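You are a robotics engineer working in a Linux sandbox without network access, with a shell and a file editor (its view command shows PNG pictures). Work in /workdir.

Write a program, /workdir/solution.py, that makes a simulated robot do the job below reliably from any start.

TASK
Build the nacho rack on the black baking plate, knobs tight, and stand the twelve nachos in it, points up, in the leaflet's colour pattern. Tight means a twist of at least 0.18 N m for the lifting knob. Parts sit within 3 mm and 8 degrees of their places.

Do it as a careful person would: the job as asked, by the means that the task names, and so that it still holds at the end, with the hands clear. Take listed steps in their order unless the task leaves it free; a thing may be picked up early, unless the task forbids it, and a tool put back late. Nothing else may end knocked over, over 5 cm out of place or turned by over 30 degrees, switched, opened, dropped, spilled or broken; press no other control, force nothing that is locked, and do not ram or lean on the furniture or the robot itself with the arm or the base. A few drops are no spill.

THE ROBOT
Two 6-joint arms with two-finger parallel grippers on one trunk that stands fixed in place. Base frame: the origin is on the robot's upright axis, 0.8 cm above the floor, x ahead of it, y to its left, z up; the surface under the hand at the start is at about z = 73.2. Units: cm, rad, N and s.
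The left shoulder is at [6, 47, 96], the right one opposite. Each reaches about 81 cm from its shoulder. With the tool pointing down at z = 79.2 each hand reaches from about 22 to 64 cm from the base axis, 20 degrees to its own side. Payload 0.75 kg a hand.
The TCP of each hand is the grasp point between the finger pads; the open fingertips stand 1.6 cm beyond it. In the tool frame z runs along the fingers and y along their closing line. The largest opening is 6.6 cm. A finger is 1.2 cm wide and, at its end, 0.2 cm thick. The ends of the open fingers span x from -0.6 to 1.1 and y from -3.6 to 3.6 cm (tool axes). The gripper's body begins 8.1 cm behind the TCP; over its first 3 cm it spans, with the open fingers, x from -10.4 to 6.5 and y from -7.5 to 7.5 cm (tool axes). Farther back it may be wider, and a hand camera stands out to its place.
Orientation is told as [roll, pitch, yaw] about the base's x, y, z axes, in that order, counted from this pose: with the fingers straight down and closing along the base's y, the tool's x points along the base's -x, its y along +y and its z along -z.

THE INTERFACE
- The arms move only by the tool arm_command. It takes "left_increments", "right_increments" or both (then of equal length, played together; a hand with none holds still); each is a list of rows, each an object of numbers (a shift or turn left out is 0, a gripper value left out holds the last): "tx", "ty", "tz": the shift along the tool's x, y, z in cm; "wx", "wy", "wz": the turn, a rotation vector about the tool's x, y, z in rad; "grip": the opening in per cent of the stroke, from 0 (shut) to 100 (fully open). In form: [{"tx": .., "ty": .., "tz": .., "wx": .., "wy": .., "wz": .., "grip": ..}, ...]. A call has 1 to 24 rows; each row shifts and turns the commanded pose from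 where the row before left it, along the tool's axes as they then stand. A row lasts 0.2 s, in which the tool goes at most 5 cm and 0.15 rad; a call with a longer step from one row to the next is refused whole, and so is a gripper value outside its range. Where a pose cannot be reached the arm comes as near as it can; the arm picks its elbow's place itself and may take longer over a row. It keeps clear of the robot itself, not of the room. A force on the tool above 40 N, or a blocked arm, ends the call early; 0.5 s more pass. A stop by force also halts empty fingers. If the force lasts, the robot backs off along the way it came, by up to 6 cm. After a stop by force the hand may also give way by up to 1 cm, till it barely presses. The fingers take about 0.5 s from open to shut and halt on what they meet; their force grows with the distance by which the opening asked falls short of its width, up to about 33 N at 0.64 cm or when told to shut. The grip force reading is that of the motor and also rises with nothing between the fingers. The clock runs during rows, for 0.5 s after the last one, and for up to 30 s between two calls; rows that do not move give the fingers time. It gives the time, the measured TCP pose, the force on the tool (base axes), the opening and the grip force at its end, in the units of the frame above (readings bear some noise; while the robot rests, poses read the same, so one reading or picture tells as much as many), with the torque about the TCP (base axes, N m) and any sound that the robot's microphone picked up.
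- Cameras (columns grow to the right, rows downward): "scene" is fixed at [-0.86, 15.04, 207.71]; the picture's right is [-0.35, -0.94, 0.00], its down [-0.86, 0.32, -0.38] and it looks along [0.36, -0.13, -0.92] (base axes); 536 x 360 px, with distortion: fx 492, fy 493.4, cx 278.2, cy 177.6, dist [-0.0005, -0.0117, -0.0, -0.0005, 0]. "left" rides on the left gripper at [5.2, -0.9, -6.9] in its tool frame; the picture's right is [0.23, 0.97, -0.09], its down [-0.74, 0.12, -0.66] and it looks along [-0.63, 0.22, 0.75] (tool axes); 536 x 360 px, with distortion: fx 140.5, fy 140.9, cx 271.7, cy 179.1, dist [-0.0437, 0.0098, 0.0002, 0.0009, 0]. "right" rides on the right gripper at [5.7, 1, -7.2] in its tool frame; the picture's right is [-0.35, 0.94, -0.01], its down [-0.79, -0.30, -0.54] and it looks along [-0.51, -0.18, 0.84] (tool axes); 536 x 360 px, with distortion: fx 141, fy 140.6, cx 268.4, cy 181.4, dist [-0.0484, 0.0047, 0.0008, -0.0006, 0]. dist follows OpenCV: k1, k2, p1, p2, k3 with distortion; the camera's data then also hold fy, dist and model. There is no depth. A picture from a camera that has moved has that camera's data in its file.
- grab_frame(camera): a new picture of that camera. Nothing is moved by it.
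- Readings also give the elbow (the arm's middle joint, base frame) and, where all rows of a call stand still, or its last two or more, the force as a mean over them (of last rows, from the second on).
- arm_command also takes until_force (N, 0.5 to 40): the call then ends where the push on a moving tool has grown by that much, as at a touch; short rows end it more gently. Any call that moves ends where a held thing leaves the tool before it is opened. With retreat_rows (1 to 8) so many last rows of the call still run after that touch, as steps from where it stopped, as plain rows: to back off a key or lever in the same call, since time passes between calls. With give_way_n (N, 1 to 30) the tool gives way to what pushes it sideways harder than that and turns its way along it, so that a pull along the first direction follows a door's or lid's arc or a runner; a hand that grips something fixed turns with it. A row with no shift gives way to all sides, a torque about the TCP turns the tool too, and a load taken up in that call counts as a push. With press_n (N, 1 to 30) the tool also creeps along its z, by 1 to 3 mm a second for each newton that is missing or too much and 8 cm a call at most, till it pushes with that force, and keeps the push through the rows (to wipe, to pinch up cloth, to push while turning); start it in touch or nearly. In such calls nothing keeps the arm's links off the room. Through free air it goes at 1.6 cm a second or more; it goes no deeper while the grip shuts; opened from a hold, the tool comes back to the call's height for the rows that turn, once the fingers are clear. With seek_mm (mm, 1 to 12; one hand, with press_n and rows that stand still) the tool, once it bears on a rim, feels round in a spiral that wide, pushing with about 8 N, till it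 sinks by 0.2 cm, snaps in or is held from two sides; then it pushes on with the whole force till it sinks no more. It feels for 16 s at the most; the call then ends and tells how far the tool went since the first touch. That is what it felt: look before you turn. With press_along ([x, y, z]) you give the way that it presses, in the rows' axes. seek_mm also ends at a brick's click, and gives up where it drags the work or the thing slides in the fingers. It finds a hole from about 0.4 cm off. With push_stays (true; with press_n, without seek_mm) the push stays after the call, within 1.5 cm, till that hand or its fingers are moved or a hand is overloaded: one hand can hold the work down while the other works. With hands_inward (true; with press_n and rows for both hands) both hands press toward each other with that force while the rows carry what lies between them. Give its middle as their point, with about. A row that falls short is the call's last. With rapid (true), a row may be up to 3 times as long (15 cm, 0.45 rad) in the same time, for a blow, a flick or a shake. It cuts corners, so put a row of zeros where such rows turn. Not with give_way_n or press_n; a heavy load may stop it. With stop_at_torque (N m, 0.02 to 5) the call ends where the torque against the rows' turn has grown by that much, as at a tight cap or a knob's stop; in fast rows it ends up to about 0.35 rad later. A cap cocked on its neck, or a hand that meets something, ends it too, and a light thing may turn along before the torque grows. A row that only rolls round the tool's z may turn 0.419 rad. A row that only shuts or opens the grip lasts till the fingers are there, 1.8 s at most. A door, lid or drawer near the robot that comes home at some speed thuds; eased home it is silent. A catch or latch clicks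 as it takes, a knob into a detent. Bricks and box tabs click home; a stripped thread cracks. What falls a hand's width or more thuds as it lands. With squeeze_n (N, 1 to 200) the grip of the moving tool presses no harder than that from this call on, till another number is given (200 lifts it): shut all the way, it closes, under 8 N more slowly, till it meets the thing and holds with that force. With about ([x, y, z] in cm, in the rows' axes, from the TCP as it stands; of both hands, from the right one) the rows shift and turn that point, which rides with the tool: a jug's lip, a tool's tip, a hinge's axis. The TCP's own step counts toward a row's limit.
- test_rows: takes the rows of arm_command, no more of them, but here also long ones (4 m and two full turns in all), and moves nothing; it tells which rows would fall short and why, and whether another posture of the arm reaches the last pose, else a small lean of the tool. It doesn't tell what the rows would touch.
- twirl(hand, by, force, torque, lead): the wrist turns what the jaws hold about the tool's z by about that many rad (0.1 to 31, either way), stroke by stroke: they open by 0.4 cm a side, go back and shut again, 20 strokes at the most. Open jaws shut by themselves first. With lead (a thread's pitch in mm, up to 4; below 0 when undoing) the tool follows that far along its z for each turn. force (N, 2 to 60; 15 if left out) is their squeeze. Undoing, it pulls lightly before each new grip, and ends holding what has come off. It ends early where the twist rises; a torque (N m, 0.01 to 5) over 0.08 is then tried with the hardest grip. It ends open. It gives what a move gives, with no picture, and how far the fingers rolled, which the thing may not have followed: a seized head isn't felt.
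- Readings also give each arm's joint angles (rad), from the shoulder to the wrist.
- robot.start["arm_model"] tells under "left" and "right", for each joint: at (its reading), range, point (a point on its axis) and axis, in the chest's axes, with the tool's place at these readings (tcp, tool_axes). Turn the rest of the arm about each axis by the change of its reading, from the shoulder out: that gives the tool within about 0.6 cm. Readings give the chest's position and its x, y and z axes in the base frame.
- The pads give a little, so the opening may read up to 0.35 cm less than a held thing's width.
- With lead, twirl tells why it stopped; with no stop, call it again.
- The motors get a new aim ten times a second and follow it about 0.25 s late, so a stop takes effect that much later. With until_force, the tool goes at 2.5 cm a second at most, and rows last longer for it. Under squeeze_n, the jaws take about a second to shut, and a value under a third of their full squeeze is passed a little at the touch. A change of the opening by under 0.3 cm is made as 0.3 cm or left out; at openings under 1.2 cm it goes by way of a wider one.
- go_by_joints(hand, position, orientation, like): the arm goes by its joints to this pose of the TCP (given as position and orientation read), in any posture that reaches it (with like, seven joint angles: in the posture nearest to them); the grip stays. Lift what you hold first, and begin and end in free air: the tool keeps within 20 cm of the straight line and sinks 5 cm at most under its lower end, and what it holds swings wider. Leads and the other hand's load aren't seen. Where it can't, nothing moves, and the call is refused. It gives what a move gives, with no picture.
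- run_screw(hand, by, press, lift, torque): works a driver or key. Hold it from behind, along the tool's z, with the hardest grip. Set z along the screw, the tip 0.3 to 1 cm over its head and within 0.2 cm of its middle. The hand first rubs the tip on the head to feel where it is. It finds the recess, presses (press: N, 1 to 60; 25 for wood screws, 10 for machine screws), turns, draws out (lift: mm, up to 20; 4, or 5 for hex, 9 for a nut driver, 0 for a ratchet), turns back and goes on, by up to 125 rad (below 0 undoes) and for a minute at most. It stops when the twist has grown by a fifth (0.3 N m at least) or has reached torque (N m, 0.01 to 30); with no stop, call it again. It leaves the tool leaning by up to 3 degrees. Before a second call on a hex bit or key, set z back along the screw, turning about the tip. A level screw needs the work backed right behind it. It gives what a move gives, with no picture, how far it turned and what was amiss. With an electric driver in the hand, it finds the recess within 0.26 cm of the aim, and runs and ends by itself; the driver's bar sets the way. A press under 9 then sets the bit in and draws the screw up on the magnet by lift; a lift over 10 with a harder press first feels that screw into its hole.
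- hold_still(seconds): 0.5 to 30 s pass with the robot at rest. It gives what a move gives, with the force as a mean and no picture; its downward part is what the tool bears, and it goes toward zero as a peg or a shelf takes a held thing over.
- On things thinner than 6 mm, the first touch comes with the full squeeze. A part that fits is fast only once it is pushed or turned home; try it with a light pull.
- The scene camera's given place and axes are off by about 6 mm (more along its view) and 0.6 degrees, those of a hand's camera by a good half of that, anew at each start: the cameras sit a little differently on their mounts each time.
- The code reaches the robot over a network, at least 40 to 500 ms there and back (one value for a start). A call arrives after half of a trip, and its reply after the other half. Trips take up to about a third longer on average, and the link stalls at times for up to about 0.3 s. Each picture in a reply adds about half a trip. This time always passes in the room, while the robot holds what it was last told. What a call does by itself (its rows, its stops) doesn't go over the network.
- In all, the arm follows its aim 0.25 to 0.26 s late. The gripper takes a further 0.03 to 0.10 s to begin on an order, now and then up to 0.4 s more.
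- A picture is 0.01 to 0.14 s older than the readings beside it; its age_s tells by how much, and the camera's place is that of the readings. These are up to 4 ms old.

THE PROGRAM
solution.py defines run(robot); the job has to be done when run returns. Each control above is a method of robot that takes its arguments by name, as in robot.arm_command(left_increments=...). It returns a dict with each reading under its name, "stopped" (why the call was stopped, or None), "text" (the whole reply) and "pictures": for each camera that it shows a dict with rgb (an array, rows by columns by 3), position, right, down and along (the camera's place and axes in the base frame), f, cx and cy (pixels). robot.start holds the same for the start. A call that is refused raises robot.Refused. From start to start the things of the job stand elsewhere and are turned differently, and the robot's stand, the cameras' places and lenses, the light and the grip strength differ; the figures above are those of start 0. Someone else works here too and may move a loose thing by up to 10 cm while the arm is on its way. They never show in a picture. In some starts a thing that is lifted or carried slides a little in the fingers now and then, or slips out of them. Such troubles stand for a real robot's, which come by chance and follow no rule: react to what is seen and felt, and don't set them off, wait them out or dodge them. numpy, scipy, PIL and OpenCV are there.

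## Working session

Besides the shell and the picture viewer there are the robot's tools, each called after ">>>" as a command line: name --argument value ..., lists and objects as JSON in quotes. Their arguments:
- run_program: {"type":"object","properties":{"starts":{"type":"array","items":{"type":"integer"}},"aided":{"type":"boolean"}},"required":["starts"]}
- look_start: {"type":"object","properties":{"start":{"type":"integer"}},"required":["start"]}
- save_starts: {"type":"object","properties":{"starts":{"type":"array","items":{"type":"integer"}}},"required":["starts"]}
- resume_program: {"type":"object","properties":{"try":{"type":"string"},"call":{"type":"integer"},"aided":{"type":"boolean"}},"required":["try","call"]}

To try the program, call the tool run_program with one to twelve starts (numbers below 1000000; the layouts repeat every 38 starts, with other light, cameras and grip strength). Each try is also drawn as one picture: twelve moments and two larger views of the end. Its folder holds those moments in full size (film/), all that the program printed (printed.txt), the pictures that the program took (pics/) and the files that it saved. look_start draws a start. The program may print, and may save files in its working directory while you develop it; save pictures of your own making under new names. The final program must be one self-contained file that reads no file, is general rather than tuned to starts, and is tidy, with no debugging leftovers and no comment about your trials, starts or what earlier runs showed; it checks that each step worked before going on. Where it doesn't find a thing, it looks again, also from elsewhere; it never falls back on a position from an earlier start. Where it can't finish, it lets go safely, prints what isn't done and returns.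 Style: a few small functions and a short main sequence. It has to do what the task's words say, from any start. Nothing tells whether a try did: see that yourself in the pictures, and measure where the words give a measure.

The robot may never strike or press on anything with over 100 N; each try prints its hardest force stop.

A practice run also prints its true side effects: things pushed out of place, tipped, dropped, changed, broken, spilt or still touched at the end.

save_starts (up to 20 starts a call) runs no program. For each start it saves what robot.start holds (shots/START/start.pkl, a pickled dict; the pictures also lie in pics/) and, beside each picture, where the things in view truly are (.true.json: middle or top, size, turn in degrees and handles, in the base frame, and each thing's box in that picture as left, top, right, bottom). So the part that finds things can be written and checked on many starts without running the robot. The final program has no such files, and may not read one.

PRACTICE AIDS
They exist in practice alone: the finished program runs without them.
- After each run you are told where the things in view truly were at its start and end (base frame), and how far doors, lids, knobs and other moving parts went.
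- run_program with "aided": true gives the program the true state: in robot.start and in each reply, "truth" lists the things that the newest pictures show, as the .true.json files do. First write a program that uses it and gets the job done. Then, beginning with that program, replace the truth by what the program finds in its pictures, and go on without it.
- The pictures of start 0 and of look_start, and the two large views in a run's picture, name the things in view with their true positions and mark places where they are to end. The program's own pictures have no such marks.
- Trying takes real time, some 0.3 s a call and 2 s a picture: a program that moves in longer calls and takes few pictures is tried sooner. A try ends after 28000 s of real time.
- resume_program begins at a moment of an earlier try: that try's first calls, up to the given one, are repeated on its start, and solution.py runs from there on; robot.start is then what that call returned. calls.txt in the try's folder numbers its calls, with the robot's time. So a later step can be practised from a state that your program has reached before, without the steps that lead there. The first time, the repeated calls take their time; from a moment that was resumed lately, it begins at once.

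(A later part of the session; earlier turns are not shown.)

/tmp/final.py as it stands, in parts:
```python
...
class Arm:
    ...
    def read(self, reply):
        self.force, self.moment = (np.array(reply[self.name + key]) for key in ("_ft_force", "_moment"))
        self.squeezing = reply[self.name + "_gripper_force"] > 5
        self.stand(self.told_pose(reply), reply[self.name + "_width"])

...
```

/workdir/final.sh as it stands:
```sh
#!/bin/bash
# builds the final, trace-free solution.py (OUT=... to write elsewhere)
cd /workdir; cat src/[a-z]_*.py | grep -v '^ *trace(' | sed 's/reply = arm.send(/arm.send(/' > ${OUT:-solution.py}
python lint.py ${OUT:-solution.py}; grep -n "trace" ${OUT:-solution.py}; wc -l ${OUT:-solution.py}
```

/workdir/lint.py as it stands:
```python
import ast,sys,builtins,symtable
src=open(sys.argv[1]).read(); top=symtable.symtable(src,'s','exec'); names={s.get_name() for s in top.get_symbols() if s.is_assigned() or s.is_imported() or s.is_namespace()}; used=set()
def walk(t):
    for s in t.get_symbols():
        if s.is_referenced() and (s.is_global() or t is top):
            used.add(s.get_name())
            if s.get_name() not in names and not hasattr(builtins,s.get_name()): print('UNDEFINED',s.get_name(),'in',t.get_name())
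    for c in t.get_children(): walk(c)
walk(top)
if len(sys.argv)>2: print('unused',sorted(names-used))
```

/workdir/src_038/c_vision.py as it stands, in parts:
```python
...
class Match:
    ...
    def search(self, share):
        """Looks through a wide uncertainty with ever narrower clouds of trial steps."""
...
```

View /workdir/v/a.png

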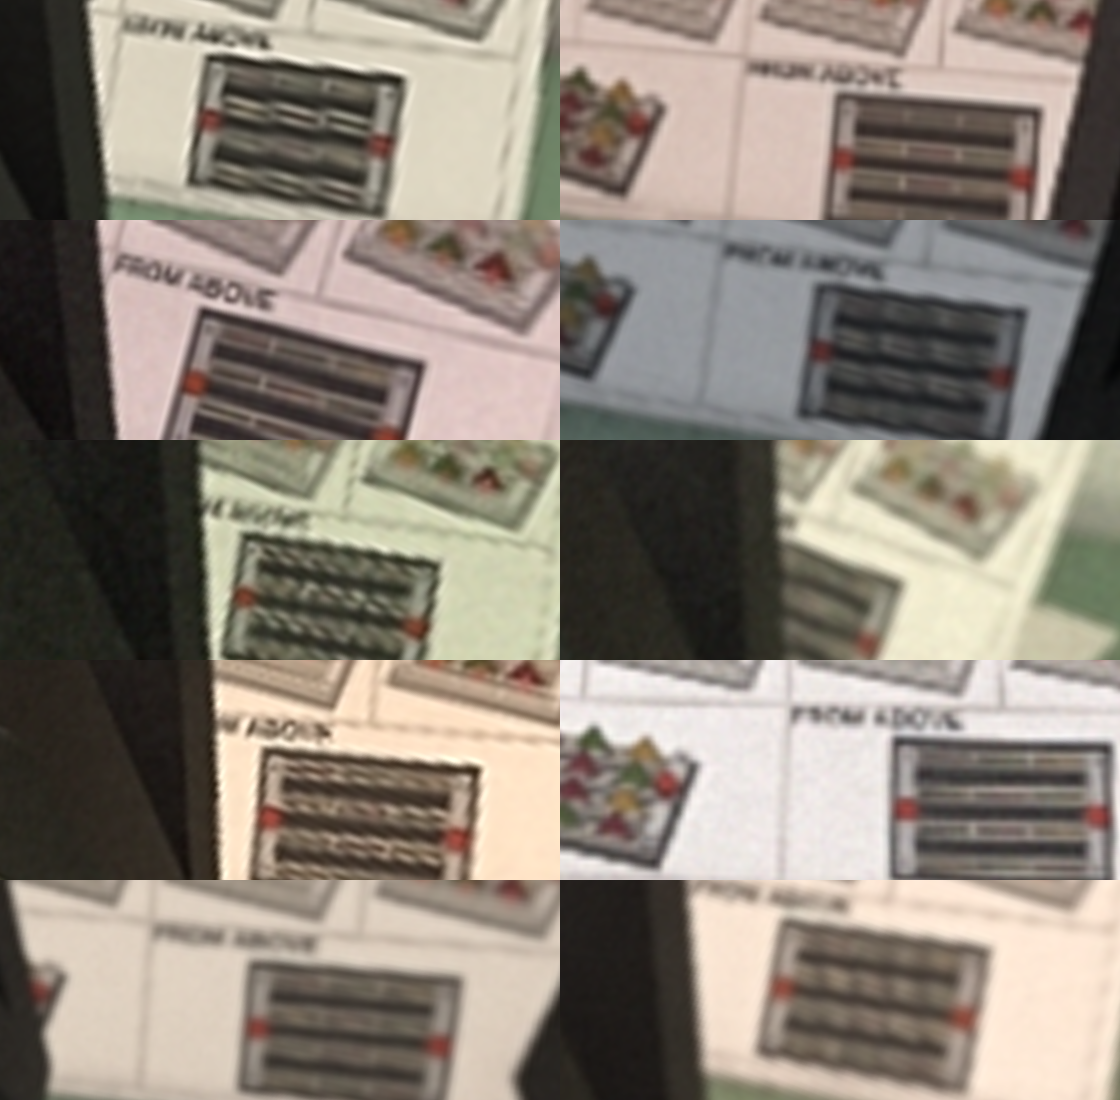

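```bash
cd /workdir && OUT=/tmp/final.py ./final.sh; python - <<'E'
import ast,re,collections
src=open('/tmp/final.py').read(); T=ast.parse(src)
for f in ast.walk(T):
    if isinstance(f,ast.FunctionDef):
        st={n.id for n in ast.walk(f) if isinstance(n,ast.Name) and isinstance(n.ctx,ast.Store)}|{a.arg for a in f.args.args}
        ld={n.id for n in ast.walk(f) if isinstance(n,ast.Name) and isinstance(n.ctx,ast.Load)}
        u=st-ld-{'_','self'}
        if u: print('unused',f.name,u)
        if f.end_lineno-f.lineno>22: print('long',f.name,f.end_lineno-f.lineno)
        if len(re.findall(r'\b'+f.name+r'\b',src))<2: print('never used',f.name)
at=collections.Counter((n.attr,type(n.ctx).__name__) for n in ast.walk(T) if isinstance(n,ast.Attribute))
print('attrs',[a for a,c in at if c=='Store' and (a,'Load') not in at])
print('consts',[n for n in set(re.findall(r'\b[A-Z][A-Z_]{2,}\b',src)) if len(re.findall(r'\b'+n+r'\b',src))<2])
print(collections.Counter(len(l)//10*10 for l in src.split('\n') if len(l)>=120))
print([l for l in src.split('\n') if re.search(r'start \d|run \d|trial run|earlier|debug|truth',l)])
E
sed -n 30,92p src/a_geometry.py; sed -n 1,74p src/c_vision.py
```

```text
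2166 /tmp/final.py
long set_down 23
attrs []
consts ['MORPH_OPEN', 'MORPH_CLOSE', 'BORDER_REPLICATE']
Counter({120: 35, 130: 11})
[]
    pose[:3, 3] = x, y, z
    return pose


def turn(x=0.0, y=0.0, z=0.0):
    pose = np.eye(4)
    pose[:3, :3] = cv2.Rodrigues(np.array([x, y, z], float))[0]
    return pose


def turns(axis, count):
    """Equal steps once round the x, y or z axis."""
    return [turn(*np.eye(3)[axis] * k * 2 * np.pi / count) for k in range(count)]


def frame(step):
    return shift(*step[:3]) @ turn(*step[3:])


def step_of(pose):
    return np.r_[pose[:3, 3], Rotation.from_matrix(pose[:3, :3]).as_rotvec()]


def scaled(pose, size):
    return shift(*pose[:3, 3] * (size - 1)) @ pose


def apply(pose, points):
    return np.asarray(points) @ pose[:3, :3].T + pose[:3, 3]


def adjoint(pose):
    """Carries a small step in the pose's own axes over to the frame that the pose is given in."""
    axes = pose[:3, :3]
    matrix = np.zeros((6, 6))
    matrix[:3, :3] = matrix[3:, 3:] = axes
    matrix[:3, 3:] = np.cross(pose[:3, 3], axes.T).T
    return matrix


def yaw_of(pose):
    return np.arctan2(pose[1, 0], pose[0, 0])


def downward(x, y, z, yaw=0.0, pitch=0.0):
    """A pose of the tool with its fingers down. At yaw 0 its camera is on the side of -x; pitch lowers the camera."""
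    return shift(x, y, z) @ turn(z=yaw * DEG) @ turn(y=(180 - pitch) * DEG)


def off_line(point, a, b):
    """The distance of a point from the stretch between a and b."""
    return norm(a + (b - a) * np.clip((point - a) @ (b - a) / ((b - a) @ (b - a) + 1e-9), 0, 1) - point)


def grid(*axes):
    return np.array(list(itertools.product(*axes)), float)


def spread(xy, z, tilt, yaw):
    """Standard deviations of a pose, from cm and degrees."""
    return np.array([xy, xy, z, tilt * DEG, tilt * DEG, yaw * DEG])


# ---------------------------------------------------------------- pictures

def camera_pose(picture):
    pose = shift(*picture["position"])
    u, _, v = np.linalg.svd(np.stack([picture["right"], picture["down"], picture["along"]], 1))
    pose[:3, :3] = u @ v
    return pose


class View:
    """A picture of a hand's camera, with the stance of its arm and the matches made in it."""

    def __init__(self, arm, picture):
        self.arm, self.picture, self.matches = arm, picture, {}
        self.rgb = cv2.GaussianBlur(np.float32(picture["rgb"]), (0, 0), 0.6)
        self.size = np.array(self.rgb.shape[1::-1])
        self.pose = camera_pose(picture)
        self.stance = self.pose @ inv(arm.mount), arm.width

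    def enter(self):
        """Puts the arm as it stood for this picture."""
        self.arm.stand(*self.stance)
        self.pose = self.arm.camera.pose

    def project(self, points):
        """Pixels of points in the camera's frame; those outside the lens' field go far off."""
        lens = self.picture
        k1, k2, p1, p2, k3 = lens["dist"]
        depth = np.maximum(points[..., 2], 1e-3)
        x, y = points[..., 0] / depth, points[..., 1] / depth
        r = x * x + y * y
        gain = 1 + r * (k1 + r * (k2 + r * k3))
        u = lens["f"] * (x * gain + 2 * p1 * x * y + p2 * (r + 2 * x * x)) + lens["cx"]
        v = lens["fy"] * (y * gain + p1 * (r + 2 * y * y) + 2 * p2 * x * y) + lens["cy"]
        sound = (r < 6) & (1 + r * (3 * k1 + r * (5 * k2 + 7 * r * k3)) > 0.3)
        return np.where(sound[..., None], np.stack([u, v], -1), -1000.0)

    def pixels(self, points):
        return self.project(apply(inv(self.pose), points))

    def cover(self, nodes, above=0):
        """A mask of the pixels that the nodes' bodies cover, as far as they are above a height."""
        mask = np.zeros(self.size[::-1], np.uint8)
        for node in nodes:
            for skin in node.shape.skins:
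                points = apply(node.pose, skin * node.size)
                pixels = self.pixels(points[points[:, 2] > above])
                pixels = np.int32(pixels[pixels[:, 0] > -1000] + 0.5)
                if len(pixels):
                    cv2.fillConvexPoly(mask, cv2.convexHull(pixels), 1)
        return cv2.dilate(mask, np.ones((3, 3)))

    def shows(self, pixels, cover):
        u, v = np.moveaxis(np.int32(pixels + 0.5).clip(0, self.size - 1), -1, 0)
        return self.within(pixels) & (cover[v, u] == 0)

    def within(self, pixels, border=3):
        return ((pixels >= border) & (pixels < self.size - 1 - border)).all(-1)

    def sample(self, pixels):
        colours = cv2.remap(self.rgb, np.float32(pixels), None, cv2.INTER_LINEAR, borderMode=cv2.BORDER_REPLICATE)
        return colours * self.arm.gain

    def hues(self, pixels):
        red, green, blue = np.moveaxis(np.log(self.sample(pixels) + 0.03), -1, 0)
        return red - green, blue - green, np.maximum(np.maximum(red, green), blue)


def likeness(hues, colour, lenience=1):
    return 1 / (1 + sum(((value - mean) / (width * lenience)) ** 2 for value, mean, width in zip(hues, *colour)) ** 3)


def crossed(planes, eye, points):
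    """Which of the lines from the eye to the points pass through a convex body."""
```

```bash
cd /workdir && cat final.sh && ./final.sh && wc -l solution.py && grep -n "open(\|pickle\|imwrite\|trace\|Spy" solution.py | head; python -c "import ast;ast.parse(open('solution.py').read())"
```

```text
#!/bin/bash
# builds the final, trace-free solution.py (OUT=... to write elsewhere)
cd /workdir; cat src/[a-z]_*.py | grep -v '^ *trace(' | sed 's/reply = arm.send(/arm.send(/' > ${OUT:-solution.py}
python lint.py ${OUT:-solution.py}; grep -n "trace" ${OUT:-solution.py}; wc -l ${OUT:-solution.py}
2166 solution.py
2166 solution.py
```

```bash
cd /workdir; cp solution.py final_v1.py; sed -n 1,60p solution.py; tail -150 solution.py
```

```text
"""Builds the nacho rack on the baking plate and loads it as the leaflet shows.

Edge models of the parts are matched in every picture. One Kalman filter holds the poses of
the parts together with the errors of the arms and cameras, so looking also calibrates.
Lengths are in cm, angles in rad, and poses are 4 x 4 matrices in the base frame.
"""
import collections
import functools
import itertools
import operator

import cv2
import numpy as np
from numpy.linalg import inv, norm
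from scipy.optimize import linear_sum_assignment
from scipy.spatial import ConvexHull, cKDTree
from scipy.spatial.transform import Rotation

DEG = np.pi / 180


class Trouble(Exception):
    """A step did not work."""


# ---------------------------------------------------------------- poses

def shift(x=0.0, y=0.0, z=0.0):
    pose = np.eye(4)
    pose[:3, 3] = x, y, z
    return pose


def turn(x=0.0, y=0.0, z=0.0):
    pose = np.eye(4)
    pose[:3, :3] = cv2.Rodrigues(np.array([x, y, z], float))[0]
    return pose


def turns(axis, count):
    """Equal steps once round the x, y or z axis."""
    return [turn(*np.eye(3)[axis] * k * 2 * np.pi / count) for k in range(count)]


def frame(step):
    return shift(*step[:3]) @ turn(*step[3:])


def step_of(pose):
    return np.r_[pose[:3, 3], Rotation.from_matrix(pose[:3, :3]).as_rotvec()]


def scaled(pose, size):
    return shift(*pose[:3, 3] * (size - 1)) @ pose


def apply(pose, points):
    return np.asarray(points) @ pose[:3, :3].T + pose[:3, 3]


            world.homes.setdefault(board, board.pose)
            slide(world, board, goal)


def strayed_boards(world):
    """The boards that are still away from where they stood, the last moved first."""
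    return [board for board, home in list(world.homes.items())[::-1] if board.found
            and (norm((board.pose - home)[:2, 3]) > 3 or abs(np.sin(yaw_of(board.pose @ inv(home)))) > 0.33)]


# ---------------------------------------------------------------- the job

PATIENCE = 8  # So many rounds of looking and working may pass without any gain.
# The leaflet's pattern, from the far row to the near one and from left to right.
PATTERN = ((RED, GREEN, YELLOW), (YELLOW, RED, GREEN), (GREEN, RED, YELLOW), (YELLOW, GREEN, RED))


def nacho_places(world):
    return [(shape, Place(world.plate, shift(x, y, PLATE_TOP + RAIL_TOP - SLOT_DEPTH), SLOT_DEPTH))
            for y, row in zip(ROWS, PATTERN) for x, shape in zip(COLUMNS, row)]


def steps(world):
    """The leaflet's steps, each as pairs of a shape and its place."""
    plate, rails, bars = world.plate, PLATE_TOP + RAIL_TOP, PLATE_TOP + RAIL_TOP + BAR_TOP
    pins = (LONG_PIN_TOP, SHORT_PIN_TOP, SHORT_PIN_TOP, LONG_PIN_TOP)
    yield [(RAIL, Place(plate, shift(0, y, PLATE_TOP), top - PLATE_TOP)) for y, top in zip(ROWS, pins)]
    yield [(BAR, Place(plate, shift(x, 0, rails) @ turn(z=90 * DEG), STUD_TOP - rails)) for x in (-END, END)]
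    yield [(KNOB, Place(plate, shift(x, 0, bars), STUD_TOP - bars)) for x in (-END, END)]
    for first in range(0, 12, 3):
        yield nacho_places(world)[first:first + 3]


def open_steps(world):
    """What each of the unfinished steps still wants."""
    wants = ([(shape, place) for shape, place in step if not place.sitter(shape)] for step in steps(world))
    return [wanted for wanted in wants if wanted]


def spare_parts(world):
    settled = [place.sitter(shape) for step in steps(world) for shape, place in step]
    return [thing for thing in world.all(RAIL, BAR, KNOB, *NACHOS) if thing not in settled]


def easiest_way(world, things, wanted):
    """The best way to bring one of some things to a place that wants its shape; relays are the second choice."""
    for relayed in (False, True):
        jobs = [(thing, [place for shape, place in wanted if shape is thing.shape and not place.sitter(*NACHOS)])
                for thing in things]
        best = min((way_to(world, thing, places, relayed) for thing, places in jobs if places), key=cost_of, default=NO_WAY)
        if best.cost < RELAY_COST + 2:
            break
    return best


def urgent_way(world, wants):
    """The way for what is in a hand or lies astray on the plate: to its place if that is ready, or else aside."""
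    spare, on_plate = spare_parts(world), swept(world.plate, world.plate.pose, 0)
    urgent = [thing for thing in spare if thing.held] or [thing for thing in spare if on_plate[cells_of(thing.points)].mean() > 0.1]
    ways = itertools.chain((easiest_way(world, urgent, wanted) for wanted in wants), (way_aside(world, thing) for thing in urgent))
    return next((way for way in ways if way is not NO_WAY), NO_WAY)


def next_ways(world, wants):
    """The ways to go on, in order of preference. Loose nachos go before any board is slid."""
    yield urgent_way(world, wants)
    if not any(arm.load for arm in world.arms):
        shape, loose = wants[0][0][0], [thing for thing in spare_parts(world) if thing.parent.shape is not BOARD]
        yield easiest_way(world, loose, wants[0])
        for board in world.all(BOARD) if shape in NACHOS else []:
            fetch_board(world, board)
        for strip in [thing for thing in loose if thing.shape is shape in (RAIL, BAR) and thing.upright][:1]:
            fetch_strip(world, strip)
        yield from (easiest_way(world, spare_parts(world), wanted) for wanted in wants)


def build(world):
    if not world.plate.found:
        raise Trouble("the plate is not to be seen")
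    if not any(arm.load for arm in world.arms):
        fetch_plate(world)
    for _ in range(60):
        wants = open_steps(world)
        if not wants:
            return
        for arm in world.arms:
            if arm.load and arm.load.pinched:
                show(arm)
        shape = wants[0][0][0]
        way = next((way for way in next_ways(world, wants if shape in NACHOS else wants[:1]) if way is not NO_WAY), None)
        if not way:
            break
        carry(world, way)
    raise Trouble(f"no {shape.name} can be brought to its place")


def undone(world):
    """What is still to do, in words."""
    if not world.plate.found:
        return ["the plate is not to be seen"]
    gaps = [f"a {shape.name} is not in its place" for wanted in open_steps(world) for shape, _ in wanted]
    gaps += ["a nacho leans in its slot" for _ in world.leaning]
    return gaps + ["a board is not back in its place" for _ in strayed_boards(world)]


def straighten(world):
    """Pinches the nachos that lean in their slots, which sets them upright."""
    for place in world.leaning:
        nacho = place.sitter(*NACHOS)
        for _, arm, grasp in holds_of(world, nacho)[:1]:
            make_way(world, arm)
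            take(arm, nacho, grasp)
            let_go(arm, nacho, place)


def tidy(world):
    for board in strayed_boards(world):
        slide(world, board, world.homes[board])


def attempt(world, *actions):
    """Does some actions in turn, and tells whether they all worked."""
    try:
        for action in actions:
            action(world)
    except (Trouble, world.robot.Refused) as trouble:
        print("Trouble:", trouble)
        world.mishaps += [arm.tool.pose for arm in world.arms if arm.tool.pose[2, 3] < world.level + 8]
        return False
    return True


def empty_hands(world):
    for arm in world.arms:
        if arm.load:
            lay_aside(world, arm.load)


def run(robot):
    world, gaps = World(robot), [np.inf]
    while len(gaps) - np.argmin(gaps) <= PATIENCE:
        if attempt(world, back_off, clear_hands, survey):
            if not undone(world):
                print("The rack is built and loaded.")
                return
            attempt(world, build, straighten, tidy)
        gaps.append(len(undone(world)) if world.plate.found else np.inf)
    attempt(world, back_off, empty_hands, tidy)
    attempt(world, back_off, make_way)
    print("Not done:", "; ".join(undone(world)) or "the last check")
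```

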